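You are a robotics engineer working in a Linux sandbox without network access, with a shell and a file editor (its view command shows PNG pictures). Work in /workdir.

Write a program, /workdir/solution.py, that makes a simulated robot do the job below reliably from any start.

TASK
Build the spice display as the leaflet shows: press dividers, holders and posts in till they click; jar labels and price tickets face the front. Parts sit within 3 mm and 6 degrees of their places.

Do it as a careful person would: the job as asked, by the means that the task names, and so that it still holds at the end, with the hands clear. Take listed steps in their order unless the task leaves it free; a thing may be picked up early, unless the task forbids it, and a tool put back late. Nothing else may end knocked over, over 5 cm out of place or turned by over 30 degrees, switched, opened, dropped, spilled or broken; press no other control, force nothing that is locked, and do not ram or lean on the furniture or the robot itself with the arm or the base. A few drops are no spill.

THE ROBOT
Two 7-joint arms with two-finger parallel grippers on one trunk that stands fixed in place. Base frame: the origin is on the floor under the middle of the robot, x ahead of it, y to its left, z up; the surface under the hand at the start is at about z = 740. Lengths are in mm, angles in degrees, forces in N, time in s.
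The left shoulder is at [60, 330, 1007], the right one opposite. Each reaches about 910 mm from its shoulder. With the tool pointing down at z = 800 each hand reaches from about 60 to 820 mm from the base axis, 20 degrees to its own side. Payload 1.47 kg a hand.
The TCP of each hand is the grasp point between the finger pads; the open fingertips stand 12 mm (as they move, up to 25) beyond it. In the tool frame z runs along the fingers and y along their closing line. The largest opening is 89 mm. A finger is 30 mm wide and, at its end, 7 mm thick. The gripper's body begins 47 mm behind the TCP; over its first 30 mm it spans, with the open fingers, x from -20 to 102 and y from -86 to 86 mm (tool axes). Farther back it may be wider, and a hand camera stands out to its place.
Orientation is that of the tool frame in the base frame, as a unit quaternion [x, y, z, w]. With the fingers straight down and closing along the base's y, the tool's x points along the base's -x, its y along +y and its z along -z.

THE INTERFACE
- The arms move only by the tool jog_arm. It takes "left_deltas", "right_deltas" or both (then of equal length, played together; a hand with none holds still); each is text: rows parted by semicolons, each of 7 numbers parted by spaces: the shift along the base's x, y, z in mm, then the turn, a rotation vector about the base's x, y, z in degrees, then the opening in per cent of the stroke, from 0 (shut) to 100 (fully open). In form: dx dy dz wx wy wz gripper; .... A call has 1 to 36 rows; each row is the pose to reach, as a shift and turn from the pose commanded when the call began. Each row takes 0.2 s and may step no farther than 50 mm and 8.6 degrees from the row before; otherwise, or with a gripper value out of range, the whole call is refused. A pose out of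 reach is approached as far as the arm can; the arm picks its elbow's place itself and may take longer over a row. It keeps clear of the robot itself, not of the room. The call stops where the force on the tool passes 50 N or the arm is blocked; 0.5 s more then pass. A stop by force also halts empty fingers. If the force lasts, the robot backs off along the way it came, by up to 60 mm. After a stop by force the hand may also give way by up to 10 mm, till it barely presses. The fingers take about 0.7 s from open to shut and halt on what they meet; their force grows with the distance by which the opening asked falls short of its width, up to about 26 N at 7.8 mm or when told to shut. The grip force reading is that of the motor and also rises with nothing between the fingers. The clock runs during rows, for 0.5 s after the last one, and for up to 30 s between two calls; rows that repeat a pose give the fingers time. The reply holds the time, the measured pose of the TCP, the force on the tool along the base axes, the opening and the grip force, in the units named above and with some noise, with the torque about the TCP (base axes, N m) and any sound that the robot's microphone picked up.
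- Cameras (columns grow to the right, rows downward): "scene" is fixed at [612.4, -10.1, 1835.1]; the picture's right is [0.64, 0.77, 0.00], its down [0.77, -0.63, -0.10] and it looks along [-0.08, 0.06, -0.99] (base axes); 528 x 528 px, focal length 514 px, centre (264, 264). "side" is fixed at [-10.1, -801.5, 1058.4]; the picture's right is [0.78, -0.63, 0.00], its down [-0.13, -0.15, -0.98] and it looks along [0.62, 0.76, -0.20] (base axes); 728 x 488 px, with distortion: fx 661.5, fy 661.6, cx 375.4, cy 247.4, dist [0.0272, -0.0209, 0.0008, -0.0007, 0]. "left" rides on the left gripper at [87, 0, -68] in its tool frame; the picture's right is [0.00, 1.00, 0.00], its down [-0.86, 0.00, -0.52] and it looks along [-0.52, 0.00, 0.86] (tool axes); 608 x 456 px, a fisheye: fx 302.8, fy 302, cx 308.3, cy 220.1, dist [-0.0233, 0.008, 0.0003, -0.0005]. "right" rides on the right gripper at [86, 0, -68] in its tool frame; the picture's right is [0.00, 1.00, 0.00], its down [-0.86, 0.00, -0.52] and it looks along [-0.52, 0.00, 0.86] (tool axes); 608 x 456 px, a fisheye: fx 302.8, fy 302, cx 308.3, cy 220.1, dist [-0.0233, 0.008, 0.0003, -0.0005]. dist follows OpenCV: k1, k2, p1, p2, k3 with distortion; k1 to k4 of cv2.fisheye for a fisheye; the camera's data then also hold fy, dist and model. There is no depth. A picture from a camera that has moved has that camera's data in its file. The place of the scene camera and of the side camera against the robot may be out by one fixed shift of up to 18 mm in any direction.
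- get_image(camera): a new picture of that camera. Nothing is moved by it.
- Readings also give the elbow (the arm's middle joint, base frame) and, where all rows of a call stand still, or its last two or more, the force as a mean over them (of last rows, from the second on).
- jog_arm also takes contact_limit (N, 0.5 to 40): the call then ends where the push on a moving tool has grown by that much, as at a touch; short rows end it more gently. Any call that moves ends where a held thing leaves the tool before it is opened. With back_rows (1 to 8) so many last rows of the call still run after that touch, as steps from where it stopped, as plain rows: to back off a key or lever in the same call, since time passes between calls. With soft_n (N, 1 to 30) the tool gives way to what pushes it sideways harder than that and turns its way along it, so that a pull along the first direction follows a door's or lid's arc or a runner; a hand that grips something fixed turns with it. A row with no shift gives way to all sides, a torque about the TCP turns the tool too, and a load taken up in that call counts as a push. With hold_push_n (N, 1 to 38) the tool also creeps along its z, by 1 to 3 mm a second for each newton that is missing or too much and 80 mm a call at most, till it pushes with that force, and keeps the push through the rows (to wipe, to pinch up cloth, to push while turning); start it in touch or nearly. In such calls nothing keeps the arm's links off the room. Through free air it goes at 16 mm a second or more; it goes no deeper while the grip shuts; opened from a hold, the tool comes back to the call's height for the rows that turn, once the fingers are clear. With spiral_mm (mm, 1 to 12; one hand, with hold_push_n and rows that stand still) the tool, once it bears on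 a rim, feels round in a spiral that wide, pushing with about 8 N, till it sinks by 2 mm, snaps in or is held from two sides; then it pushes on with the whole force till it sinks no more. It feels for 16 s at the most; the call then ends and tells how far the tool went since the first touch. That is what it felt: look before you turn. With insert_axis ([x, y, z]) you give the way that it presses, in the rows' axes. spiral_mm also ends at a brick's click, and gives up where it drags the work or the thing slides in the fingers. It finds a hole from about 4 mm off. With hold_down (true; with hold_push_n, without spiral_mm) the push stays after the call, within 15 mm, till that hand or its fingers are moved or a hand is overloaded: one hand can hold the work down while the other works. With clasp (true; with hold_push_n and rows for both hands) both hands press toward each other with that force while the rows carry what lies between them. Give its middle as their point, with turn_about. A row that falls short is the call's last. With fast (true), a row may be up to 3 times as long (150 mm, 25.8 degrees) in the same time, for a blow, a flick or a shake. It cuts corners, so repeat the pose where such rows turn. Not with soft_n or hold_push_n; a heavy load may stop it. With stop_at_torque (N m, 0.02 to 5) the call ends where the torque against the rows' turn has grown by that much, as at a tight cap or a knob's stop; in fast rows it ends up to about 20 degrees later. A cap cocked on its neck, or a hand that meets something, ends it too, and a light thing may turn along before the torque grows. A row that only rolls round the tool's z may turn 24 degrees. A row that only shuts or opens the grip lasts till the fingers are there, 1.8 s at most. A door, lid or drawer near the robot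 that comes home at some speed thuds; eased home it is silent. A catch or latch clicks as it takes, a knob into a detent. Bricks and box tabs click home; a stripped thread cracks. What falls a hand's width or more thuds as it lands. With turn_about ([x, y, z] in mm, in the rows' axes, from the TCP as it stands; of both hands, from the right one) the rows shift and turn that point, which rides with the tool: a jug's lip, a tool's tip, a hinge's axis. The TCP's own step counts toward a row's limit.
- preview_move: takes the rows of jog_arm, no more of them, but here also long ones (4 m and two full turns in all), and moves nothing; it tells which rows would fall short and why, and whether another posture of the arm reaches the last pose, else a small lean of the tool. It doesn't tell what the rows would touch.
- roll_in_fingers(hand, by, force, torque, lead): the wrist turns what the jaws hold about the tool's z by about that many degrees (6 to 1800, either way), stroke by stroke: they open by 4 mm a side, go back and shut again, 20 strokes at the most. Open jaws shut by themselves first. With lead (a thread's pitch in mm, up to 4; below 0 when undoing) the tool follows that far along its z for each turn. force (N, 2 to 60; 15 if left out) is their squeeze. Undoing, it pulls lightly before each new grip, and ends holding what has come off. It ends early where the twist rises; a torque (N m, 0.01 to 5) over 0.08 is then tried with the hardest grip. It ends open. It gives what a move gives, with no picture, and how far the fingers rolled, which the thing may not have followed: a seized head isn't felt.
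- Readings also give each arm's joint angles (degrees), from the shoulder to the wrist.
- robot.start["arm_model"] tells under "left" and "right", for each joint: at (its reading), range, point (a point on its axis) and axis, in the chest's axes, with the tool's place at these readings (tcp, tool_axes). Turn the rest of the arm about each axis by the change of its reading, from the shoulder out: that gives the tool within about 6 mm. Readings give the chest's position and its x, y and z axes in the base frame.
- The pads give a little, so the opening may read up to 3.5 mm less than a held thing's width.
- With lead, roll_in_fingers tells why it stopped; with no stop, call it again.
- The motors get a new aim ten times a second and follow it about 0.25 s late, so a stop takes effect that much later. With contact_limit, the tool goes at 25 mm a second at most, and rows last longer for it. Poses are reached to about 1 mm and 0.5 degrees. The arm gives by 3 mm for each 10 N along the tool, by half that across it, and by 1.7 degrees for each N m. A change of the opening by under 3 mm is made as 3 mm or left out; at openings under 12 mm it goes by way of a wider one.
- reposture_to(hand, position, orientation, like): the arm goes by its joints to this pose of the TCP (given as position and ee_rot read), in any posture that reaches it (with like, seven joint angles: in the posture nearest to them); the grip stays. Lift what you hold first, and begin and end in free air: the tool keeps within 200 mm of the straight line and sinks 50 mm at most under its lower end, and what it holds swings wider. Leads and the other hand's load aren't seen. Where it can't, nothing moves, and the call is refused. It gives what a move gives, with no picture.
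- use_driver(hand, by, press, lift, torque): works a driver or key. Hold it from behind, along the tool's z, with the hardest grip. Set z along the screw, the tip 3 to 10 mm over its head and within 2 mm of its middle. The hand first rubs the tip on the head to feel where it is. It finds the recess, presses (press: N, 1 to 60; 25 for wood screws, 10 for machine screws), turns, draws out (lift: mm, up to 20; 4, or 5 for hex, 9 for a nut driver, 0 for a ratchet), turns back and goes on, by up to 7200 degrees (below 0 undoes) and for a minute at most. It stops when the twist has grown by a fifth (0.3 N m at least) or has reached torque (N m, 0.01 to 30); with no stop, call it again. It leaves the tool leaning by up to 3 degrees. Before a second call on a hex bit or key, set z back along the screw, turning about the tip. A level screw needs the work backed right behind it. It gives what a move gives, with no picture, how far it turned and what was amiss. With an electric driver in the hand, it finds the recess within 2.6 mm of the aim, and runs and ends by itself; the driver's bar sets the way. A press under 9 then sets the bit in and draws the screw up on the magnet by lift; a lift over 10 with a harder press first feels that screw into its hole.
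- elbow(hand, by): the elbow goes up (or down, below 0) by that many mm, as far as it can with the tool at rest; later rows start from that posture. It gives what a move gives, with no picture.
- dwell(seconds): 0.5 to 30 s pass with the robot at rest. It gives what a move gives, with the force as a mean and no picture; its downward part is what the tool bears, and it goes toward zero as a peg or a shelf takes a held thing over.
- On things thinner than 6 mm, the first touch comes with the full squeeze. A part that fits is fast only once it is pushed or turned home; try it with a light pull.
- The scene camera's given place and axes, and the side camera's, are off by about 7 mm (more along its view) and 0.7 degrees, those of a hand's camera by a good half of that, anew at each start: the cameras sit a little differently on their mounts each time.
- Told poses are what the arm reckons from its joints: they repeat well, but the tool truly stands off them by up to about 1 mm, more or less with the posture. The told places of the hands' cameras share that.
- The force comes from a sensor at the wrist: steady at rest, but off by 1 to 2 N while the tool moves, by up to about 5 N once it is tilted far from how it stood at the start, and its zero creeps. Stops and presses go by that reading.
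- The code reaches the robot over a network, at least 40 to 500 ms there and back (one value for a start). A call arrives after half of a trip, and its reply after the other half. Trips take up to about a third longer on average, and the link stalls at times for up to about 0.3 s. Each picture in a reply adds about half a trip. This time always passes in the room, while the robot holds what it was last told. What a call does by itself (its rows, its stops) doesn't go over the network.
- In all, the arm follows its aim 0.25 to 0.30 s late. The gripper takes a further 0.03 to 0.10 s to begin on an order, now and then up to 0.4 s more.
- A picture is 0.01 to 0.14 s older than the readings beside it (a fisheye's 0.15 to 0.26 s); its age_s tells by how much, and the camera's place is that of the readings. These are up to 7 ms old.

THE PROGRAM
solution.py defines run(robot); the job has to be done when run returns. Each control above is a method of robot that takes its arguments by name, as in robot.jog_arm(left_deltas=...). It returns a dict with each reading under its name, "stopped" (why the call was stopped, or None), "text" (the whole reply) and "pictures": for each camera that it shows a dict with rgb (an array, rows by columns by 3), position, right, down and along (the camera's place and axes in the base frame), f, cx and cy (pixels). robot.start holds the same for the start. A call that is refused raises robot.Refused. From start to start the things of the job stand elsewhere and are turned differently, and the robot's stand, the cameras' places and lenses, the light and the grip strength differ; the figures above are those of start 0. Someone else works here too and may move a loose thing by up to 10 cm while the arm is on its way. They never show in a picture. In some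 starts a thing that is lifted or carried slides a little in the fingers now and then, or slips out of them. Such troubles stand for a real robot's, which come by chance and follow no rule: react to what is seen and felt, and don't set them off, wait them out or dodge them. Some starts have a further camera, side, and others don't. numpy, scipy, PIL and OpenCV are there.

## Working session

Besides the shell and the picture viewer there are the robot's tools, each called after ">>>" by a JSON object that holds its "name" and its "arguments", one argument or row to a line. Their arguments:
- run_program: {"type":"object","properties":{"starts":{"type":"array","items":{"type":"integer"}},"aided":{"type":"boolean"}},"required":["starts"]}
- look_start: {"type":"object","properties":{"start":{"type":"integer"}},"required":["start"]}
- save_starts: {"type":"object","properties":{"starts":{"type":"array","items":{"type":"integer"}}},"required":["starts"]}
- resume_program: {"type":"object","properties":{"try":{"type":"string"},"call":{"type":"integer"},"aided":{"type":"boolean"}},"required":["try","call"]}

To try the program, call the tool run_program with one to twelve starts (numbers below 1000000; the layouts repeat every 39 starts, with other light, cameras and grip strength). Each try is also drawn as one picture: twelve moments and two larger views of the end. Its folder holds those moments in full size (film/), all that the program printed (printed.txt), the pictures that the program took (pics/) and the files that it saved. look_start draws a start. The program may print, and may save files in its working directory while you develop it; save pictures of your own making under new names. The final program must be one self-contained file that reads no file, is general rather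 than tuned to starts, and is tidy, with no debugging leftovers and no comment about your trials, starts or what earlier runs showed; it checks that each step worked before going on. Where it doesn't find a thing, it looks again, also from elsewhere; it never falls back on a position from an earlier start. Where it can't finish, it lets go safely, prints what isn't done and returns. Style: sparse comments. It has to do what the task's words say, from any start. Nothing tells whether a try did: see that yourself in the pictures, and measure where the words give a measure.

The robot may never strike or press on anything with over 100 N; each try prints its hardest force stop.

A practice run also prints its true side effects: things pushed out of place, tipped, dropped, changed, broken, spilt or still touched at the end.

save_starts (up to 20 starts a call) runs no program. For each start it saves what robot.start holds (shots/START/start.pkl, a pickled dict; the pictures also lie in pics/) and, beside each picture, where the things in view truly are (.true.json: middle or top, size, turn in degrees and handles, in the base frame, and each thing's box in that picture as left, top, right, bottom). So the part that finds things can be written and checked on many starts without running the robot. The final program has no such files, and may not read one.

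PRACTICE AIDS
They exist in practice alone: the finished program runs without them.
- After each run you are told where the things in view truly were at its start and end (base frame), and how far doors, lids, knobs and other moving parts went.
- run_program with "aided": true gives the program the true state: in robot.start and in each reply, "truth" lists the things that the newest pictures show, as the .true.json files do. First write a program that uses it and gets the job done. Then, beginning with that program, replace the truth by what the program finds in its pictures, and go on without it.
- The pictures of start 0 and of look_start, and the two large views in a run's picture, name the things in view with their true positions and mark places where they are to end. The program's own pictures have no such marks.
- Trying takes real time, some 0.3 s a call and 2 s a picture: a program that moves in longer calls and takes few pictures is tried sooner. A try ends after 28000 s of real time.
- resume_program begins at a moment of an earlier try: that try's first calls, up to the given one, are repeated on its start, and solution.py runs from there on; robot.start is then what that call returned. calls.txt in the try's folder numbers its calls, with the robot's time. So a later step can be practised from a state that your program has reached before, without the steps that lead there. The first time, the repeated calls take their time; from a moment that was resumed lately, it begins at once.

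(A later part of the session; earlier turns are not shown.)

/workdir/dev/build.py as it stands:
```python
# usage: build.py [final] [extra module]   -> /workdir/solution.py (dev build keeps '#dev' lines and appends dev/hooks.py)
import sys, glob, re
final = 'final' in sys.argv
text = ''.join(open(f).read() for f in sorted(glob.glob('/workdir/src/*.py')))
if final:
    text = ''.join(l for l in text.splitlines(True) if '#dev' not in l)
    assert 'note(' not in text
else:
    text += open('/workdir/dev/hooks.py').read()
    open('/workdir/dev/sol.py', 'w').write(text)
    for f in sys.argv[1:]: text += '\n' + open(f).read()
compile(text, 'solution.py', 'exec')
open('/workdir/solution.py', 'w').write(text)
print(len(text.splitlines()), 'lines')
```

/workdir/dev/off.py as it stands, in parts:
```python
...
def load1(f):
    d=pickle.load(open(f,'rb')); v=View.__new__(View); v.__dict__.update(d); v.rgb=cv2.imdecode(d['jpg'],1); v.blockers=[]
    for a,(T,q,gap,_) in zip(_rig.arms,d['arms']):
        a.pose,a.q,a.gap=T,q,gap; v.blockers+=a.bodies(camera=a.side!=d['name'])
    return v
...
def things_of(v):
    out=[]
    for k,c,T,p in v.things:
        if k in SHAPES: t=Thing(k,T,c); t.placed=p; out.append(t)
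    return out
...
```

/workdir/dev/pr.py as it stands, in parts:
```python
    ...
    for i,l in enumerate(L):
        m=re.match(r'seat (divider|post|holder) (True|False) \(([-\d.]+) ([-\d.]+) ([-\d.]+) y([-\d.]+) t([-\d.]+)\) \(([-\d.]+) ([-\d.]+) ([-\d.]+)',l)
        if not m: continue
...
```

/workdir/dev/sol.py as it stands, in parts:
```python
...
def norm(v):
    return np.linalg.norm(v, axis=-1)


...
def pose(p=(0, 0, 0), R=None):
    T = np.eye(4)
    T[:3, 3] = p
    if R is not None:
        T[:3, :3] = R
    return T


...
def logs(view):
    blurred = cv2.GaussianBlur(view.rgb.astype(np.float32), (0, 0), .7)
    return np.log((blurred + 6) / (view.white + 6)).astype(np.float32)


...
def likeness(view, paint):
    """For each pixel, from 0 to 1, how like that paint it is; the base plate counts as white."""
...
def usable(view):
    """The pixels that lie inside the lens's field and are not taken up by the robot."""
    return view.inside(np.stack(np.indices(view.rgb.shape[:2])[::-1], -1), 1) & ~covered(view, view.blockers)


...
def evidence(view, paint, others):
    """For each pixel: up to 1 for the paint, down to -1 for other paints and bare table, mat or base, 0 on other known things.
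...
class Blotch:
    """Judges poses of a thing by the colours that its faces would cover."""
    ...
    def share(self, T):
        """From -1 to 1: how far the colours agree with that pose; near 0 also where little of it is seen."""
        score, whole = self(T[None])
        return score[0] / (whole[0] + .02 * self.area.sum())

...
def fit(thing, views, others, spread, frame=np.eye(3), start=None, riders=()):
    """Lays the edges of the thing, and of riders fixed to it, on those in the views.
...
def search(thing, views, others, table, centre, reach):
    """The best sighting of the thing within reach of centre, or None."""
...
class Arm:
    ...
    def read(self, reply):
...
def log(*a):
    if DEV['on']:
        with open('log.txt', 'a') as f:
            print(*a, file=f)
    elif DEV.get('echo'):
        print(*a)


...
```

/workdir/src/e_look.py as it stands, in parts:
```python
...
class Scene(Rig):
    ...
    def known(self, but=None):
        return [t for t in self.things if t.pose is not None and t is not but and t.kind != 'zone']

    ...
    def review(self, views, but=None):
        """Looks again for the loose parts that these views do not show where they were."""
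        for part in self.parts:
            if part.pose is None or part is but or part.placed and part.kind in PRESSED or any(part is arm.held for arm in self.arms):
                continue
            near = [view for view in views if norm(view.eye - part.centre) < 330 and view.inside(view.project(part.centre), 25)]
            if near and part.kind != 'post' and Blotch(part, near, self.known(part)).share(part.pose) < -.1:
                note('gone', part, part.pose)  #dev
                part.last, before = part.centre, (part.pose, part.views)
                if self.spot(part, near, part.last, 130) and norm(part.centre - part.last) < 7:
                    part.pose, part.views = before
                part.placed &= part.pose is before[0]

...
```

```bash
cd /workdir; cat src/f_job.py; grep -n "width - 5" src/c_arms.py
```

```text
# ---------------------------------------------------------------- handling

# The axes that may point up when a part is put aside.
STABLE = {'divider': (Y, -Y), 'post': (X,), 'holder': (X, -X), 'ticket': (X, -X), 'jar': (Z, X), 'sign': (Z, X, -X)}


def offset(part, goal):
    """How far the part's lower end is from where the goal has it, and by how many degrees it is turned."""
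    foot = [(0, 0, part.shape.lo[2])] if part.kind in ROUND else part.shape.corners[part.shape.corners[:, 2] <= 0]
    degrees = angle(part.pose[:3, 2], goal[:3, 2]) if part.kind == 'post' else norm(rotvec(part.pose @ inv(goal)))
    return norm(moved(part.pose, foot) - moved(goal, foot)).max(), degrees


def upright(part):
    return part.pose[2, 2] > .9


def entered(part):
    """Whether a part that is to be pressed in has its pegs in the holes already."""
    if part.kind not in PRESSED or part.goal is None:
        return False
    off = (part.pose - part.goal)[:3, 3]
    return upright(part) and norm(off[:2]) < 2.5 and off[2] < 4.5


class Hands(Scene):
    """Takes parts up, passes them from hand to hand and puts them aside."""

    nudges = 0

    def holder_of(self, part):
        return next((arm for arm in self.arms if arm.held is part), None)

    def plan_for(self, part, goals, without=()):
        holding = None
        if arm := self.holder_of(part):
            holding = Stance(arm, Grasp(part.kind, inv(arm.grip), arm.width), part.pose, False)
            holding.cost = holding.extra = 0.0
            holding.grasp.possible = True
        return plan(self.arms, part, goals, [t for t in self.known(part) if t not in without], holding)

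    def fetch(self, part, goals, make_way=True):
        """Brings the part into a hand that can set it down at one of the goals; returns that hand's stance there."""
        for attempt in range(8):
            if part.pose is None:
                self.hunt(part)
            if not self.holder_of(part):
                self.study(part)
            way = self.plan_for(part, goals)
            if way is None and not make_way:
                break
            if way is None:
                self.make_way(part, goals)
                continue
            note('plan', part, part.pose, way.cost, way.pick.arm.side, pt(way.pick.tcp), way.pick.gap, way.place.arm.side, pt(way.place.tcp), way.place.gap)  #dev
            if self.holder_of(part) or self.pick(part, way.pick, attempt > 0):
                if way.meet is not None:
                    self.hand_over(part, way)
                return way.place
        raise Trouble(f'the {part} could not be taken up')

    def pick(self, part, stance, lenient):
        """Takes the part up, unless a last look shows that it has moved."""
        arm, grasp = stance.arm, stance.grasp
        arm.set_gap(stance.gap)
        arm.travel(stance.hover())
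        view = arm.look()
        if not self.confirm(part, view, lenient):
            return False
        self.review([view], part)
        options = [Stance(arm, grasp, part.pose @ flat(0, 0, 0, yaw), False) for yaw in TURNS.get(part.kind, (0,))]
        now = min(options, key=lambda s: norm(rotvec(s.tcp @ inv(stance.tcp))))
        if (norm((now.tcp - stance.tcp)[:3, 3]) > 6 or norm(rotvec(now.tcp @ inv(stance.tcp))) > 16
                or now.judge(self.known(part)) == np.inf):
            return False
        if now.gap != stance.gap:
            arm.set_gap(now.gap)
        arm.line(now.hover())
        part.origin = part.pose
        self.grasp(arm, part, now.tcp, grasp)
        if not entered(part) and arm.feel(now.way * (36 if part.kind == 'post' else 14), 25, 5):
            self.let_go(arm, now.gap, now.way)
            part.lose()
            raise Trouble(f'the {part} would not come up')
        return True

    def grasp(self, arm, part, tcp, grasp):
        start, gap = arm.aim, arm.opening * STROKE / 100
        touched = arm.feel((tcp - start)[:3, 3], 7, 5) and norm((tcp - arm.pose)[:3, 3]) > 3
        if not touched:
            # Both fingers have to bear on the ground, or one of them rides over a thin part.
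            if grasp.by_edges and not self.holder_of(part) and abs(part.pose[2, 2]) < .6 and arm.feel(-10 * Z, 3.5, 1):
                arm.jog([shifted(arm.aim, -4 * Z)] * 3)
            arm.set_gap(0, 3)
        if touched or not max(grasp.width - 4.5, .6) < arm.gap < grasp.width + 2.5:
            missed = f'the fingers did not close on the {part} ({arm.gap:.1f} mm)'
            grasp.distrust()
            arm.set_gap(gap, 2)
            arm.line(start)
            if not self.holder_of(part):
                part.lose()
            raise Trouble(missed)
        off = inv(arm.pose) @ tcp
        arm.held, arm.width, arm.sag = part, grasp.width, np.zeros(3)
        arm.grip = pose(off[:3, 3] * (1, 0, 1), turn(Y, rotvec(off)[1])) @ inv(grasp.tcp)
        part.placed, part.views = False, []

    def let_go(self, arm, gap, way):
        """Opens and draws back till the fingertips are clear of the part."""
        part, arm.held = arm.held, None
        # A jar that is let go at once rocks and wanders.
        for between in (40, 43, 46, 49) * (part.kind == 'jar'):
            arm.set_gap(between)
        arm.set_gap(gap, 3)
        reach = (moved(part.pose, part.shape.corners) @ way).max() - (moved(arm.pose, gripper(round(gap)).corners) @ way).min()
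        arm.line(shifted(arm.aim, way * min(reach + 25, 75)), 12)

    def hand_over(self, part, way):
        giver, taker, grasp = way.pick.arm, way.place.arm, way.place.grasp
        if not taker.parked():
            taker.park()
        giver.travel(way.meet @ inv(giver.grip))
        taker.set_gap(grasp.width + 16)
        taker.travel(backed(part.pose @ grasp.tcp, 55))
        self.measure(giver, [taker.look(), giver.look()])
        taker.line(backed(part.pose @ grasp.tcp, 45))
        self.grasp(taker, part, part.pose @ grasp.tcp, grasp)
        self.let_go(giver, giver.width + 16, -giver.pose[:3, 2])
        giver.park()

    def measure(self, arm, views):
        """Finds how the part sits in the fingers, whose own view comes last; tells whether all of that was seen."""
        part, others, own = arm.held, self.known(arm.held), views[-1]
        start, sight = shifted(part.pose, own.sag - arm.sag), unit(part.centre - own.eye)
        lay = lambda spread, shift: fit(part, views, others, spread, arm.pose[:3, :3], shifted(start, shift))
        best = lay((1, .4, 1, .2, .6, .2), 0)
        for doubt in (1, 3):
            slid = max((lay(doubt * np.array([2, .4, 2.5, .3, 3, .3]), shift) for shift in (0, 3 * sight, -3 * sight, -5 * Z, -10 * Z)),
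                       key=lambda result: result[1])
            T, met, length = best = slid if slid[1] > best[1] + .04 else best
            if met > .6 and length > 40:
                break
        if met < .5 or length < 40:
            return False
        margin = np.inf
        if part.kind == 'jar':
            U, margin = facing_label(part, T, views, others)
            note('label', yaw_of(inv(T) @ U), margin)  #dev
            T = U if margin > CLEAR else T
        elif part.kind == 'ticket' and part.hints:
            T = upright_print(part, T, views, others)[0]
        elif part.kind == 'post' and part.hints:
            U, other, _ = fit(part, views, others, (.5,) * 6, start=T @ pose(115.2 * Z, turn(Y, 180)))
            note('ends', met, other, [view.id for view in views])  #dev
            T = U if other > met + .04 else T
        part.pose, arm.grip, arm.sag = T, inv(arm.pose) @ T, own.sag
        return margin > CLEAR

    def spots(self, part, ups=()):
        """Poses on the mats, clear of all else: the handiest two for each heading and each way up, by default the stable ones."""
        others = [t for t in self.known(part) if t.kind not in FLOORS]
        shoulder = min((arm.shoulder for arm in self.arms), key=lambda point: norm(point - part.centre))
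        ups = ups or sorted(STABLE[part.kind], key=lambda up: -up @ (part.pose[2, :3] + 3 * Z))
        for up, yaw in itertools.product(ups, (0, 90, -90, 180)):
            R, options = turn(Z, yaw) @ (self.base.pose[:3, :3] if up is Z else levelled(part.pose, up)), []
            for mat, x, y in itertools.product(self.mats.values(), range(-110, 111, 22), range(-88, 89, 22)):
                T = pose(moved(mat.pose, (x, y, 0)) - np.r_[(R @ part.shape.centre)[:2], (part.shape.corners @ R[2]).min()], R)
                points = moved(T, part.shape.points[::4])
                if (abs(moved(inv(mat.pose), points)[:, :2]) < mat.shape.hi[:2] - 7).all() and mat.distance(points + 8 * Z, 8) > 7.5:
                    if (room := min(t.distance(points, 70) for t in others)) > 12:
                        options.append((norm((T[:3, 3] - shoulder)[:2]) / 100 - room / 15, T))
            poses = [T for _, T in sorted(options, key=lambda option: option[0])]
            yield from poses[:1] + [T for T in poses if norm((T - poses[0])[:3, 3]) > 70][:1]

    def put_aside(self, part, spot):
        note('aside', part, spot)  #dev
        stance = self.fetch(part, [spot], make_way=False)
        arm = stance.arm
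        arm.travel(shifted(stance.where, 20 * Z) @ inv(arm.grip))
        if not arm.feel(-26 * Z, 3, 1.5):
            arm.feel(-6 * Z, 3, 1)
        self.let_go(arm, stance.gap, Z)
        part.pose = at_rest(part, part.pose, self.known(part), self.table)
        self.confirm(part, arm.look())

    def make_way(self, part, goals):
        """Moves what is in the way, or the part itself, so that the part can then be brought to a goal."""
        nearness = lambda t: min(apart(t, Thing(part.kind, T), 140) for T in (part.pose, *goals))
        near = sorted((t for t in self.known(part) if t in self.parts and nearness(t) < 140), key=nearness)
        loose = [t for t in near if not t.placed and (t.kind in ('jar', 'sign') or not upright(t))]
        if self.clear(part, goals, loose):
            return
        for spot in self.spots(part):
            if self.plan_for(part, [spot]) and plan(self.arms, Thing(part.kind, spot), goals, self.known(part)):
                return self.put_aside(part, spot)
        if self.clear(part, goals, loose + [t for t in near if t.placed and t.kind not in PRESSED]):
            return
        if self.holder_of(part):
            raise Trouble(f'there is no way to bring the {part} to its place')
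        # Failing all that, the part is moved into the open just as it lies or leans.
        for spot in self.spots(part, [part.pose[2, :3]]):
            if self.plan_for(part, [spot]):
                return self.put_aside(part, spot)
        self.nudge(part, goals)

    def clear(self, part, goals, movable):
        """Puts one of the movable things aside, if without them the part could get to a goal; tells whether it did."""
        if not movable or self.holder_of(part) or not self.plan_for(part, goals, movable):
            return False
        rest = [t for t in self.known(part) if t not in movable]
        for blocker in sorted(movable, key=lambda t: not self.plan_for(part, goals, [t]))[:3]:
            for spot in itertools.islice(self.spots(blocker), 8):
                if self.plan_for(blocker, [spot]) and plan(self.arms, part, goals, rest + [Thing(blocker.kind, spot)]):
                    self.put_aside(blocker, spot)
                    return True
        return False

    def shifts(self, part, goals):
        """The free ways to slide a lying part: first those after which it can be taken, then those that gain most room."""
        others, options = self.known(part), []
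        there = lambda shift: Thing(part.kind, shifted(part.pose, shift))
        least = [min(apart(part, t), .5) for t in others]
        for way in heading(yaw_of(self.base.pose) + np.arange(0, 360, 45)):
            for length in range(15, 181, 15):
                x, y, _ = part.centre + length * way - self.base.centre
                if x < -170 or abs(y) > 480 or any(apart(there(length * way + 2 * Z), t) < room for t, room in zip(others, least)):
                    break
                room = sum(apart(there(length * way), t, 40) for t in others if t.kind not in FLOORS or t.pose[2, 3] > part.centre[2])
                far = min(norm((part.centre + length * way - arm.shoulder)[:2]) for arm in self.arms)
                options += [(length / 8 + 2 * max(far - 670, 0) - room, length * way)] * (length % 30 == 0)
        shifts = [shift for _, shift in sorted(options, key=lambda option: option[0])]
        yield from (shift for shift in shifts[:10] if plan(self.arms, there(shift), goals, others))
        yield from RNG.permutation(shifts[:3])

    def fingertips_at(self, tip, way, obstacles):
        """An arm, and a pose from which its shut fingertips can slide that way from the point; None if there is none."""
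        for lean, arm, yaw in itertools.product((0, 25, 45), self.nearest_arms(tip), range(0, 360, 45)):
            R = turn(unit(np.cross(tip - arm.shoulder, Z)), lean) @ tool_axes(180 + yaw)
            T = pose(np.r_[(tip - fingertip(0) * R[:, 2])[:2], tip[2] - (gripper(0).corners @ R[2]).min()], R)
            poses = [shifted(T, way * f + 3 * Z) for f in np.linspace(0, 1, 5)]
            if (all(arm.posture(U) is not None for U in poses[::4])
                    and min(self.room(moved(U, gripper(0).points), obstacles, 3) for U in poses + [shifted(T, 30 * Z)]) > 1.5):
                return arm, T
        return None

    def nudge(self, part, goals):
        """Slides or tips a fallen part out of a tight place with the shut fingertips, from behind or from on top."""
        others, corners = self.known(part), moved(part.pose, part.shape.corners)
        floor = functools.partial(floor_under, things=others, table=self.table)
        ground, top = floor(part.centre), corners[:, 2].max()
        self.nudges += 1
        for shift in () if upright(part) else self.shifts(part, goals):
            behind = part.centre - unit(shift) * (((part.centre - corners) @ unit(shift)).max() + 20)
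            pushes = [(np.r_[behind[:2], ground], shift + 10 * unit(shift))]
            if top > ground + 25:
                pushes.append((np.r_[behind[:2], top - 6], shift + 10 * unit(shift)))
            elif floor(part.centre + shift) == ground:
                pushes.append((np.r_[part.centre[:2], top], shift))
            for tip, way in pushes[::1 if self.nudges % 3 else -1]:
                if found := self.fingertips_at(tip, way, others):
                    note('drag', part, tip, way)  #dev
                    arm, T = found
                    arm.set_gap(0)
                    arm.travel(shifted(T, (top - tip[2] + 20) * Z))
                    arm.feel((T - arm.aim)[:3, 3] + (-6 if floor(tip) == ground else 2) * Z, 3.5, 1.5)
                    if way is shift:
                        arm.jog([shifted(arm.aim, way * f) for f in np.clip(np.linspace(-.2, 1, 36), 0, 1)], hold_push_n=8)
                    else:
                        arm.feel(way, 12, 4)
                    arm.line(shifted(arm.aim, 50 * Z))
                    part.pose = shifted(part.pose, shift)
                    return part.lose()
        part.lose()
        raise Trouble(f'there is no way to grip the {part}')

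    def recover(self, trouble=None, keep=None):
        """Frees the hands of all but the part to keep, and takes the free ones out of the way."""
        for arm in sorted(self.arms, key=lambda arm: not (isinstance(trouble, Slipped) and trouble.arm is arm)):
            with contextlib.suppress(Trouble):
                if isinstance(trouble, Slipped) and trouble.arm is arm and (part := arm.held):
                    arm.held = None
                    part.lose()
                    arm.set_gap(arm.width + 16)
                    arm.feel(40 * Z, 15, 5)
                elif arm.held and arm.held is not keep:
                    self.put_down(arm)
        for arm in self.arms:
            with contextlib.suppress(Trouble):
                if not arm.held and not isinstance(trouble, Slipped):
                    arm.park()

    def put_down(self, arm):
        """Sets what the hand holds on a mat, or failing that on whatever is under it."""
        part = arm.held
        with contextlib.suppress(Trouble):
            for spot in itertools.islice((T for T in self.spots(part) if self.plan_for(part, [T])), 1):
                self.put_aside(part, spot)
        if arm := self.holder_of(part):
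            with contextlib.suppress(Slipped):
                any(arm.feel(-90 * Z, 4, 2.5) for _ in range(4))
            self.let_go(arm, arm.width + 12, Z)
        if part.pose is not None:
            part.lose()


# ---------------------------------------------------------------- the job

# How far above its seat a part first meets what takes it.
ENTRY = {'divider': 8, 'post': 10, 'holder': 8, 'ticket': 18, 'jar': 40, 'sign': 18}
WATCH_FROM = {'divider': 230, 'post': 240, 'holder': 190, 'ticket': 190, 'jar': 230, 'sign': 290}


class Step:
    def __init__(self, name, kind, colour, place):
        self.name, self.kind, self.colour, self.place = name, kind, colour, pose(place)
        self.part = None

    def done(self):
        return bool(self.part and self.part.placed)


class Job(Hands):
    def steps(self):
        """The leaflet's steps in their order."""
        lanes = list(zip(self.lanes, LANES))
        return ([Step(f'divider {i}', 'divider', None, p) for i, p in enumerate(DIVIDER_PLACES, 1)]
                + [Step(f'post {i}', 'post', None, p) for i, p in enumerate(POST_PLACES, 1)]
                + [Step(f'holder {i}', 'holder', None, (HOLDER_X, y, 0)) for i, y in enumerate(LANES, 1)]
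                + [Step(f'{colour} ticket', 'ticket', colour, (HOLDER_X, y, TICKET_Z)) for colour, y in lanes]
                + [Step(f'{row} {colour} jar', 'jar', colour, (x, y, 0))
                   for row, x in zip(('back', 'front'), JAR_ROWS) for colour, y in (lanes[1], lanes[0], lanes[2])]
                + [Step('sign', 'sign', None, SIGN_PLACE)])

    def install(self, step):
        note('STEP', step.name, DEV['t'], DEV['calls'], time.process_time(), time.time() - DEV['wall'])  #dev
        for arm in self.arms:
            arm.barred = []
        for left in range(8)[::-1]:
            try:
                step.part = step.part or self.choose(step)
                step.part.goal = self.base.pose @ step.place
                stance = self.fetch(step.part, [step.part.goal])
                place = inv(self.base.pose) @ stance.where
                self.seat(stance.arm, place, stance.gap)
                if not step.done():
                    self.inspect(stance.arm, step.part, place, .7 if left > 4 else 1)
            except Trouble as trouble:
                note('TROUBLE', trouble)  #dev
                self.recover(trouble, step.part if left % 2 else None)
                if not left and not step.done():
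                    raise
            if step.done():
                return

    def choose(self, step):
        """Of the parts that would do, the easiest."""
        spare = [t for t in self.parts if (t.kind, t.colour) == (step.kind, step.colour) and not t.placed]
        if len(spare) == 1:
            return spare[0]
        ways = [t.pose is not None and self.plan_for(t, [self.base.pose @ step.place]) for t in spare]
        return spare[int(np.argmin([way.cost if way else 99 for way in ways]))]

    def observe(self, arm, part, place, height, again=0):
        """Both hands' views of the part; the free hand looks along the line on which the fingers close, if it can."""
        goal = self.base.pose @ place
        azimuths = np.degrees(np.arctan2(*arm.pose[1::-1, 1])) + np.array([0, 180])
        if part.kind == 'jar':
            azimuths = yaw_of(goal) + np.array([125, -125])
        elif part.kind == 'ticket' and part.hints:
            azimuths = yaw_of(goal) + np.array([180])
        points = np.outer((-.95, -.8, .8, .95), part.shape.hi * (1, 1, 0)) + height * Z
        view = arm.other.watch(moved(goal, (0, 0, 30)), azimuths + (0, 40, -40)[again % 3], 38, WATCH_FROM[part.kind], 75,
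                               again > 0, part, points)
        return self.anchor([view for view in (view, arm.look()) if view])

    def over(self, place, height):
        return shifted(self.base.pose @ place, height * Z)

    def align(self, arm, place):
        """Brings the held part just over its place, as both hands' cameras see it."""
        part, misses = arm.held, 0
        for i in range(4):
            height = ENTRY[part.kind] + (6 if i else 11)
            goal = self.over(place, height) @ inv(arm.grip)
            near = norm((goal - arm.aim)[:2, 3]) < 12 and norm(rotvec(goal @ inv(arm.aim))) < 12
            (arm.line if near else arm.travel)(goal)
            views = self.observe(arm, part, place, 18 * (part.kind == 'jar'), misses)
            seen = len(views) > 1 and self.measure(arm, views)
            distance, degrees = offset(part, self.over(place, height))
            note('align', i, part.pose, distance, degrees, seen, [view.id for view in views])  #dev
            if degrees > 10:
                raise Trouble(f'the {part} has turned in the fingers')
            if seen and distance < 2.5 and degrees < 2.5:
                break
            misses += not seen
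        arm.line(self.over(place, ENTRY[part.kind] + 3) @ inv(arm.grip))

    def seat(self, arm, place, gap):
        """Lowers the held part into its place, presses it till it clicks if it is of that kind, and lets go."""
        part, pressed = arm.held, arm.held.kind in PRESSED
        height = lambda: part.pose[2, 3] - self.over(place, 0)[2, 3]
        for attempt in range(4):
            if attempt or not entered(part):
                self.align(arm, place)
            clicks = self.clicks
            if attempt and part.kind != 'jar':
                arm.jog([arm.aim] * 3, hold_push_n=30 if pressed else 8, spiral_mm=2 + attempt, insert_axis=[0, 0, -1])
            elif pressed:
                arm.feel(-(height() + 30) * Z, 30, 1.5)
            else:
                arm.feel(-(height() + (1.2 if part.kind == 'jar' else .8)) * Z, 4, 1.5)
            home = self.clicks > clicks if pressed else height() < 7
            note('seat', part, home, part.pose, self.over(place, 0))  #dev
            if not home and entered(part) and norm(inv(arm.grip)[:2, 3]) > 15:
                self.let_go(arm, gap, Z)
                raise Trouble(f'the {part} has to be pressed in its middle')
            # A pressed part that is right down and resists a light pull is fast, even if no click was heard.
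            down = pressed and height() < 1.2
            if home or arm.feel((ENTRY[part.kind] + 10 - height()) * Z, 6 + max(arm.force[2], 0), 2) and down:
                # As the hand gives way after a press it can draw the part up again.
                for _ in range(3 * pressed):
                    arm.feel(-25 * Z, 24, 1.5)
                    if arm.force[2] > -2.5:
                        break
                part.pose, part.placed = self.over(place, 0), pressed
                return self.let_go(arm, gap, Z)
        raise Trouble(f'the {part} would not go in')

    def inspect(self, arm, part, place, leeway):
        """Checks by sight that a part that was set down is within that share of the allowed 3 mm and 6 degrees."""
        for again in range(3):
            views, others = self.observe(arm, part, place, .7 * part.shape.hi[2], again), self.known(part)
            seen = Sighting(Blotch(part, views, others), others, self.over(place, 0), (2, 2, .3, .4, .4, 2))
            if seen.worth > (.75 if part.kind == 'ticket' else .55):
                part.pose, part.views = seen.pose, views
                break
        else:
            part.lose()
            self.hunt(part)
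        if part.kind == 'jar':
            T, margin = facing_label(part, part.pose, part.views, others)
            part.pose = T if margin > CLEAR else part.pose @ flat(0, 0, 0, label_end(part.pose, part.views, others))
        else:
            leeway = 1.3
        distance, degrees = offset(part, self.over(place, 0))
        note('inspect', part, part.pose, distance, degrees, seen.worth, [view.id for view in views])  #dev
        if distance > 3 * leeway or degrees > 6 * leeway:
            raise Trouble(f'the {part} is off its place')
        part.placed = True

    def audit(self, steps):
        """Looks from all round whether the parts of these steps, which stand loose, are still in their places."""
        views = self.surround(self.base.centre, 270, 40)
        for step in steps:
            part, others = step.part, self.known(step.part)
            blotch = Blotch(part, views, others)
            seen = max((Sighting(blotch, others, part.pose, (s, s, .5, .5, .5, 2)) for s in (1.5, 6)), key=lambda s: s.worth)
            if seen.length < 100:
                continue
            part.pose, part.views = seen.pose, views
            if not self.read_print(part):
                part.pose = seen.pose
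            distance, degrees = min(offset(part, self.over(step.place @ flat(0, 0, 0, yaw), 0)) for yaw in TURNS.get(part.kind, (0,)))
            note('checked', part, seen.worth, seen.length, distance, degrees, [view.id for view in views])  #dev
            if seen.worth < .5 or distance > 3.5 or degrees > 9:
                note('audit', part)  #dev
                part.lose()

    def build(self, steps):
        """Takes the steps in their order, and again those whose parts turn out to have been disturbed."""
        pending = lambda: [step for step in steps if not step.done()]
        for _ in range(len(steps) + 12):
            step = pending()[0]
            self.install(step)
            if step.kind not in PRESSED and all(other.kind != step.kind for other in pending()):
                self.audit([step for step in steps if step.done() and step.kind not in PRESSED])
            if not pending():
                return
        raise Trouble('the parts do not stay in their places')


def run(robot):
    job, steps = Job(robot), []
    try:
        for twist in (0, 15, -15):
            try:
                job.survey(twist)
                break
            except Trouble as trouble:
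                note('TROUBLE', trouble)  #dev
                job.recover()
                if twist < 0:
                    raise
        steps = job.steps()
        job.build(steps)
        print('The display is built.')
    except Exception as trouble:
        note('CRASH' * (not isinstance(trouble, Trouble)), __import__('traceback').format_exc())  #dev
        print(f'Stopped: {trouble}. Not done:', ', '.join(step.name for step in steps if not step.done()) or 'all steps')
    finally:
        DEV['until'] = 1e9  #dev
        job.recover()
        note('END', DEV['t'], DEV['calls'], time.process_time(), time.time() - DEV['wall'])  #dev
        job.overview()  #dev
225:        if self.held and (emptied or self.gap < self.width - 5):
```

```bash
cd /workdir; cp -r src /tmp/src_036; python3 - <<'E'
import sys; sys.path.insert(0,'/tmp'); from ed import sub
sub('src/c_arms.py','self.gap < self.width - 5)','self.gap < self.width - 4.5)')
E
sed -n 205,240p src/c_arms.py; grep -l "^gone\| gone " runs/03*/printed.txt runs/02[5-9]*/printed.txt 2>/dev/null | head -30; grep -h "gone" runs/03*/printed.txt | head -40; cat dev/hooks.py | head -80
```

```text
    def deltas(self, poses):
        rows = [np.r_[T[:3, 3] - self.aim[:3, 3], rotvec(T[:3, :3] @ self.aim[:3, :3].T), self.opening] for T in poses]
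        return {f'{self.side}_deltas': ';'.join(' '.join(f'{v:.3f}' for v in row) for row in rows)}

    def reaches(self, poses):
        return 'fall short' not in self.rig.robot.preview_move(**self.deltas(poses))['text']

    def jog(self, poses, **options):
        """Plays the poses; tells whether a touch ended it."""
        stopped = self.rig.call('jog_arm', **self.deltas(poses), **options)['stopped']
        # The arm comes to rest up to a millimetre off its aim, so the aim is only eased toward the reading.
        off, turned = (self.pose - poses[-1])[:3, 3], rotvec(self.pose @ inv(poses[-1]))
        self.aim = self.pose
        if not stopped and norm(off) < 1.8 and norm(turned) < 1.2:
            self.aim = pose(poses[-1][:3, 3] + off / 4, turn(turned, .25) @ poses[-1][:3, :3])
        elif not stopped and 'contact_limit' in options and norm(self.force) > 7:
            self.aim = poses[-1]
            return self.jog([self.pose] * 2) or True
        emptied = 'left the tool' in (stopped or '')
        if self.held and (emptied or self.gap < self.width - 4.5):
            raise Slipped(self)
        if stopped and not options and not emptied:
            raise Trouble(stopped)
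        return bool(stopped)

    def follow(self, poses):
        while poses:
            n = next((i for i, T in enumerate(poses[:36]) if norm(rotvec(T @ inv(self.aim))) > 170), 36)
            part, poses = poses[:n], poses[n:]
            self.jog(part)
            if norm(part[-1][:3, 3] - self.pose[:3, 3]) > 15 or norm(rotvec(part[-1] @ inv(self.pose))) > 5:
                self.back_off()
                raise Short(f'the {self.side} arm fell short')

    def line(self, goal, step=20.0):


# ---------------------------------------------------------------- development hooks
import os, pickle, time, copy
DEV = dict(n=0, calls=0, truth=None, t=0, on=os.path.basename(os.getcwd()) != 'workdir', rig=None, wall=time.time())
np.set_printoptions(suppress=True, linewidth=200)


def log(*a):
    if DEV['on']:
        with open('log.txt', 'a') as f:
            print(*a, file=f)
    elif DEV.get('echo'):
        print(*a)


def ps(T):
    if T is None: return 'None'
    return '(%.1f %.1f %.1f y%.1f t%.1f)' % (*T[:3, 3], yaw_of(T), angle(T[:3, 2], Z))


def pt(T):
    return '(%.1f %.1f %.1f y%.0f t%.0f)' % (*T[:3, 3], np.degrees(np.arctan2(-T[0, 1], T[1, 1])), angle(T[:3, 2], -Z))


def freeze(things):
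    return [(t.kind, t.colour, None if t.pose is None else t.pose.copy(), t.placed) for t in things]


class Skip(Exception):
    pass


STEP_LIMIT, RUN_LIMIT = 450, 2300


def note(what, *a):
    if what == 'STEP':
        DEV['until'] = DEV['t'] + STEP_LIMIT
        if DEV['t'] > RUN_LIMIT and DEV['on']: raise Trouble('dev time limit')
    if what == 'call':
        rig, control, arguments, reply = a
        DEV['calls'] += 1; DEV['t'] = reply['t']; DEV['rig'] = rig
        side = arguments.get('hand') or ('left' if 'left_deltas' in arguments else 'right' if 'right_deltas' in arguments else None)
        extra = [l for l in reply['text'].split('\n') if l and not l.startswith(('left_', 'right_', 'chest', 't:', 'left joints', 'right joints', 'stopped'))]
        opts = {k: v for k, v in arguments.items() if 'deltas' not in k and k not in ('hand', 'position', 'orientation', 'like')}
        for arm in rig.arms:
            if arm.side == side or side is None and arm.held:
                log('  #%d t%.0f %s %s %s F%s g%.1f q%s' % (DEV['calls'], reply['t'], control[:3], arm.side[0], pt(arm.pose), arm.force.round(1), arm.gap,
                    np.degrees(arm.q).round().astype(int).tolist()), ' '.join(map(str, opts.values())), (reply['stopped'] or '').split('; the comm')[0].replace('the force on the tool changed by as much as was asked', 'touch').replace('stopped in ', ''), ' '.join(extra))
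        if DEV['on'] and DEV['t'] > DEV.get('until', 1e9):
            for arm in rig.arms: arm.aim = arm.pose
            DEV['until'] = 1e9; raise Skip('dev step limit')
    elif what == 'look':
        arm, view = a
        view.id = DEV['n']; DEV['n'] += 1; DEV['calls'] += 1
        if not DEV['on']: return
        rig = arm.rig if isinstance(arm, Arm) else arm
        name = arm.side if isinstance(arm, Arm) else 'scene'
        d = {k: v for k, v in view.__dict__.items() if k not in ('blockers', 'rgb')}
        d.update(jpg=cv2.imencode('.png', view.rgb)[1], name=name, things=freeze(rig.things), truth=DEV['truth'], table=rig.table,
                 arms=[(x.pose, x.q, x.gap, x.held and rig.things.index(x.held)) for x in rig.arms])
        pickle.dump(d, open('v%03d.pkl' % view.id, 'wb'))
        log('  #%d view %d %s eye %s' % (DEV['calls'], view.id, name, view.eye.round()))
    else:
        if what == 'best' and DEV['on']: pickle.dump((a[0].hints, a[0].last), open('h%03d.pkl' % a[3][-1], 'wb'))
        log(what, *[ps(x) if isinstance(x, np.ndarray) and x.shape == (4, 4) else np.round(x, 2) if isinstance(x, (np.ndarray, float)) else str(x) for x in a])


def _picture(self, camera):
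    reply = self.robot.get_image(camera=camera)
    DEV['truth'] = reply.get('truth')
    return reply['pictures'][camera]


Rig.picture = _picture

_install = Job.install
```

```bash
cd /workdir; grep -H "^gone" runs/0[23]*/log.txt | sed 's/runs\///' | tail -50; ls runs/036_start254 | head -20
```

```text
020_start17/log.txt:gone yellow ticket (444.3 388.4 752.0 y3.1 t0.0)
020_start33/log.txt:gone divider (517.8 -214.1 751.8 y-0.2 t0.1)
020_start33/log.txt:gone yellow ticket (498.2 440.9 751.8 y-0.1 t0.0)
020_start9/log.txt:gone yellow ticket (498.7 541.1 752.9 y-0.1 t0.0)
021_start1/log.txt:gone yellow ticket (499.1 441.1 751.9 y-0.2 t0.0)
021_start13/log.txt:gone yellow ticket (497.9 440.7 751.5 y-0.0 t0.0)
021_start17/log.txt:gone yellow ticket (444.1 388.6 751.9 y3.1 t0.1)
022_start14/log.txt:gone yellow ticket (498.1 440.6 751.8 y-0.0 t0.0)
022_start18/log.txt:gone yellow ticket (448.2 340.0 752.1 y0.2 t0.1)
022_start18/log.txt:gone red jar (548.0 340.1 752.2 y-22.7 t0.1)
022_start23/log.txt:gone divider (467.6 -315.6 751.7 y-0.4 t0.0)
022_start23/log.txt:gone divider (467.3 -367.4 751.8 y-0.4 t0.0)
022_start27/log.txt:gone yellow ticket (398.7 541.5 751.5 y-0.2 t0.0)
024_start90/log.txt:gone green jar (548.0 180.2 751.9 y-30.2 t0.1)
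024_start90/log.txt:gone green jar (548.0 180.2 751.9 y-30.2 t0.1)
024_start92/log.txt:gone green jar (597.5 279.6 751.6 y-20.3 t0.1)
024_start95/log.txt:gone yellow ticket (446.2 388.7 751.8 y3.1 t0.0)
028_start103/log.txt:gone yellow ticket (498.1 340.4 751.2 y0.0 t0.0)
028_start106/log.txt:gone yellow ticket (498.5 390.0 751.8 y0.1 t0.0)
028_start80/log.txt:gone yellow ticket (533.6 338.7 752.3 y1.9 t0.0)
031_start105/log.txt:gone yellow ticket (397.9 541.1 751.6 y-0.0 t0.0)
031_start110/log.txt:gone green jar (598.2 329.9 751.8 y-14.3 t0.0)
031_start110/log.txt:gone green jar (598.2 329.9 751.8 y-14.3 t0.0)
031_start111/log.txt:gone divider (517.3 -317.6 751.2 y-0.3 t0.0)
031_start112/log.txt:gone yellow ticket (447.8 490.8 752.3 y0.1 t0.0)
031_start84/log.txt:gone yellow ticket (446.9 539.8 752.0 y0.1 t0.0)
034_start204/log.txt:gone yellow ticket (497.6 541.6 751.6 y-0.1 t0.0)
034_start204/log.txt:gone yellow ticket (497.6 541.6 751.6 y-0.1 t0.0)
034_start204/log.txt:gone yellow ticket (549.5 160.4 762.4 y-0.5 t0.1)
034_start219/log.txt:gone yellow ticket (448.2 390.8 751.7 y0.0 t0.0)
034_start222/log.txt:gone green jar (498.5 379.7 752.2 y-41.7 t0.1)
034_start225/log.txt:gone yellow ticket (438.3 387.0 752.0 y2.4 t0.0)
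034_start225/log.txt:gone yellow ticket (438.3 387.0 752.0 y2.4 t0.0)
036_start241/log.txt:gone yellow ticket (448.9 440.8 751.7 y-0.1 t0.0)
036_start241/log.txt:gone yellow ticket (448.9 440.8 751.7 y-0.1 t0.0)
036_start244/log.txt:gone divider (517.9 -213.7 752.4 y0.1 t0.0)
036_start244/log.txt:gone divider (517.8 -265.6 752.4 y0.0 t0.0)
036_start244/log.txt:gone yellow ticket (498.0 439.9 752.2 y0.2 t0.1)
036_start254/log.txt:gone divider (468.1 -263.1 752.5 y0.1 t0.0)
036_start254/log.txt:gone divider (468.0 -315.0 752.5 y-0.0 t0.0)
036_start254/log.txt:gone divider (468.2 -367.1 752.4 y-0.1 t0.0)
036_start254/log.txt:gone divider (468.1 -263.1 752.5 y0.1 t0.0)
036_start254/log.txt:gone divider (468.0 -315.0 752.5 y-0.0 t0.0)
036_start254/log.txt:gone divider (468.0 -315.0 752.5 y-0.0 t0.0)
036_start254/log.txt:gone divider (468.2 -367.1 752.4 y-0.1 t0.0)
036_start254/log.txt:gone divider (468.0 -315.0 752.5 y-0.0 t0.0)
036_start254/log.txt:gone divider (468.2 -367.1 752.4 y-0.1 t0.0)
036_start254/log.txt:gone divider (468.0 -315.0 752.5 y-0.0 t0.0)
036_start254/log.txt:gone divider (468.2 -367.1 752.4 y-0.1 t0.0)
036_start259/log.txt:gone yellow ticket (498.0 341.1 752.4 y-0.1 t0.0)
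calls.txt
film
film.png
h009.pkl
h018.pkl
h019.pkl
h020.pkl
h023.pkl
h024.pkl
h027.pkl
h031.pkl
h032.pkl
h039.pkl
h041.pkl
h045.pkl
h049.pkl
h053.pkl
h057.pkl
h061.pkl
h065.pkl
```

```bash
cd /workdir; python3 dev/build.py >/dev/null; cd dev; cat > gn.py <<'E'
from off import *
import re,sys
for d in sorted(sum((glob.glob(f'../runs/{r}_*') for r in sys.argv[1:]),[])):
    L=open(d+'/log.txt').read().split('\n'); last=[]
    for i,l in enumerate(L):
        m=re.search(r'view (\d+) ',l)
        if m: last.append(int(m[1]))
        if l.startswith('gone'):
            xyz=np.array(re.search(r'\(([-\d.]+) ([-\d.]+) ([-\d.]+)',l).groups(),float)
            nxt=next(x for x in L[i+1:] if x.startswith('best'))
            ids=eval(nxt[nxt.rindex('['):])
            V=[load1(f'{d}/v{k:03d}.pkl') for k in ids]
            T=[t for t in things_of(load1(f'{d}/v{last[-1]:03d}.pkl')) if t.pose is not None]
            part=min(T,key=lambda t:norm(t.pose[:3,3]-xyz)); others=[t for t in T if t is not part]
            if norm(part.pose[:3,3]-xyz)>1: print(d[8:],'?',l); continue
            b=Blotch(part,V,others)
            r=fit(part,V,others,(1,1,.3,.3,.3,1))
            print(d[8:],l[5:50],ids,'share %.2f met %.2f len %.0f'%(b.share(part.pose),r[1],r[2]),'|',nxt[5:70])
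E
python3 gn.py 028 031 034 036
```

```text
028_start103 yellow ticket (498.1 340.4 751.2 y0.0 t0.0) [51] share -0.11 met 0.94 len 153 | yellow ticket (498.1 399.4 739.1 y1.2 t0.0) 0.66 [51]
028_start106 yellow ticket (498.5 390.0 751.8 y0.1 t0.0) [51] share -0.11 met 0.89 len 165 | yellow ticket None None [51]
028_start80 yellow ticket (533.6 338.7 752.3 y1.9 t0.0) [52] share -0.21 met 0.68 len 91 | yellow ticket (512.0 379.4 752.4 y91.1 t0.0) 0.53 [52]
031_start105 yellow ticket (397.9 541.1 751.6 y-0.0 t0.0) [53] share -0.18 met 0.88 len 137 | yellow ticket None None [53]
031_start110 green jar (598.2 329.9 751.8 y-14.3 t0.0) [71] share -0.82 met 0.24 len 472 | green jar (561.0 362.1 774.5 y18.7 t90.0) 0.86 [71]
031_start110 green jar (598.2 329.9 751.8 y-14.3 t0.0) [78] share -0.57 met 0.29 len 189 | green jar (552.3 357.8 751.7 y-9.3 t0.1) 1.13 [78]
031_start111 divider (517.3 -317.6 751.2 y-0.3 t0.0) [25] share -0.41 met 0.81 len 692 | divider (480.5 -266.1 758.8 y-0.4 t0.0) 0.41 [25]
031_start112 yellow ticket (447.8 490.8 752.3 y0.1 t0.0) [55] share -0.11 met 0.89 len 158 | yellow ticket (329.8 486.4 740.2 y105.5 t0.0) 0.18 [55]
031_start84 yellow ticket (446.9 539.8 752.0 y0.1 t0.0) [66] share -0.11 met 0.90 len 140 | yellow ticket (319.9 531.4 739.1 y-121.2 t89.9) 0.4 [66]
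034_start204 yellow ticket (497.6 541.6 751.6 y-0.1 t0.0) [56] share -0.14 met 0.95 len 156 | yellow ticket None None [56]
034_start204 yellow ticket (497.6 541.6 751.6 y-0.1 t0.0) [61] share -0.16 met 0.93 len 154 | yellow ticket (371.8 540.8 740.5 y-117.4 t90.0) 0.49 [61]
034_start204 yellow ticket (549.5 160.4 762.4 y-0.5 t0.1) [144] share -0.28 met 0.58 len 52 | yellow ticket (590.3 78.7 758.7 y-71.3 t90.0) 0.46 [144]
034_start219 yellow ticket (448.2 390.8 751.7 y0.0 t0.0) [65] share -0.17 met 0.95 len 91 | yellow ticket None None [65]
034_start222 green jar (498.5 379.7 752.2 y-41.7 t0.1) [51] share -0.52 met 0.40 len 351 | green jar (541.6 410.3 752.2 y-6.5 t0.1) 1.25 [51]
034_start225 yellow ticket (438.3 387.0 752.0 y2.4 t0.0) [60] share -0.17 met 0.91 len 156 | yellow ticket (450.9 476.9 739.8 y138.0 t0.0) 0.28 [60]
034_start225 yellow ticket (438.3 387.0 752.0 y2.4 t0.0) [65] share -0.23 met 0.63 len 189 | yellow ticket (434.3 487.0 739.8 y16.3 t0.0) 0.3 [65]
036_start241 yellow ticket (448.9 440.8 751.7 y-0.1 t0.0) [62] share -0.14 met 0.90 len 153 | yellow ticket None None [62]
036_start241 yellow ticket (448.9 440.8 751.7 y-0.1 t0.0) [67] share -0.21 met 0.93 len 147 | yellow ticket None None [67]
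036_start244 divider (517.9 -213.7 752.4 y0.1 t0.0) [19] share -0.32 met 0.81 len 495 | divider (399.8 -138.7 744.9 y-124.2 t90.0) 0.63 [19]
036_start244 divider (517.8 -265.6 752.4 y0.0 t0.0) [22] share -0.11 met 0.85 len 625 | divider (488.1 -263.0 759.0 y-1.2 t2.7) 0.79 [22]
036_start244 yellow ticket (498.0 439.9 752.2 y0.2 t0.1) [68] share -0.27 met 0.66 len 91 | yellow ticket (458.4 479.9 753.0 y78.3 t2.8) 0.24 [68]
036_start254 divider (468.1 -263.1 752.5 y0.1 t0.0) [19] share -0.70 met 0.79 len 676 | divider (356.8 -212.0 780.2 y58.6 t180.0) 0.25 [19]
036_start254 divider (468.0 -315.0 752.5 y-0.0 t0.0) [19] share -0.33 met 0.81 len 721 | divider (456.5 -211.4 760.2 y0.1 t0.0) 0.6 [19]
036_start254 divider (468.2 -367.1 752.4 y-0.1 t0.0) [20] share -0.69 met 0.80 len 481 | divider None None [20]
036_start254 divider (468.1 -263.1 752.5 y0.1 t0.0) [24] share -0.72 met 0.79 len 660 | divider (457.7 -212.1 760.3 y-0.5 t0.1) 0.63 [24]
036_start254 divider (468.0 -315.0 752.5 y-0.0 t0.0) [24] share -0.36 met 0.85 len 721 | divider (459.3 -212.1 760.2 y-0.5 t0.1) 0.62 [24]
036_start254 divider (468.0 -315.0 752.5 y-0.0 t0.0) [27] share -0.73 met 0.81 len 658 | divider (326.6 -260.6 748.3 y50.8 t0.0) 0.46 [27]
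036_start254 divider (468.2 -367.1 752.4 y-0.1 t0.0) [27] share -0.40 met 0.82 len 720 | divider None None [27]
036_start254 divider (468.0 -315.0 752.5 y-0.0 t0.0) [28, 29, 30, 31] share -0.21 met 0.78 len 1996 | divider None None [28, 29, 30, 31]
036_start254 divider (468.2 -367.1 752.4 y-0.1 t0.0) [28, 29, 30, 31] share -0.50 met 0.80 len 1880 | divider None None [28, 29, 30, 31]
036_start254 divider (468.0 -315.0 752.5 y-0.0 t0.0) [32] share -0.74 met 0.78 len 661 | divider (354.3 -183.0 748.0 y89.9 t0.1) 0.92 [32]
036_start254 divider (468.2 -367.1 752.4 y-0.1 t0.0) [32] share -0.42 met 0.82 len 719 | divider (431.6 -264.1 758.4 y0.3 t0.5) 0.51 [32]
036_start259 yellow ticket (498.0 341.1 752.4 y-0.1 t0.0) [73] share -0.11 met 0.88 len 137 | yellow ticket (488.0 428.7 740.2 y28.9 t0.0) 0.29 [73]
```

```bash
cd /workdir; python3 - <<'E'
import sys; sys.path.insert(0,'/tmp'); from ed import sub
sub('src/e_look.py',"""            if near and part.kind != 'post' and Blotch(part, near, self.known(part)).share(part.pose) < -.1:
""","""            if not near or part.kind == 'post':
                continue
            others = self.known(part)
            if Blotch(part, near, others).share(part.pose) < -.1 and fit(part, near, others, (1, 1, .3, .3, .3, 1))[1] < .52:
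""")
E
python3 dev/build.py >/dev/null; cd dev; cat > dk.py <<'E'
from off import *
rows=[]
for run,i in (('036_start254',24),('036_start254',43),('031_start111',25),('036_start244',19)):
    v=load1(f'../runs/{run}/v{i:03d}.pkl'); L=cv2.GaussianBlur(logs(v),(0,0),.6); light=L.mean(2)
    b=likeness(v,'blue'); lev=np.median(light[(b>.5)&usable(v)])
    g=lambda E: np.repeat(np.uint8(np.clip(E*127+128,0,255))[...,None],3,2)
    rows.append(np.hstack([v.rgb,g(evidence(v,'dark',[])),g((light-lev)/.8)])[::2,::2] if 0 else cv2.resize(np.hstack([v.rgb,g(evidence(v,'dark',[])),g((light-lev)/.8)]),None,fx=.75,fy=.75,interpolation=cv2.INTER_AREA))
    print(run,i,lev,v.white)
from PIL import Image
Image.fromarray(np.vstack(rows)).save('/tmp/dk.png')
E
python3 dk.py
```

```text
036_start254 24 -1.0444325 [136. 138. 137.]
036_start254 43 -0.6828889 [136. 138. 137.]
031_start111 25 -0.85769534 [147. 156. 152.]
036_start244 19 -0.7891543 [147. 146. 144.]
```

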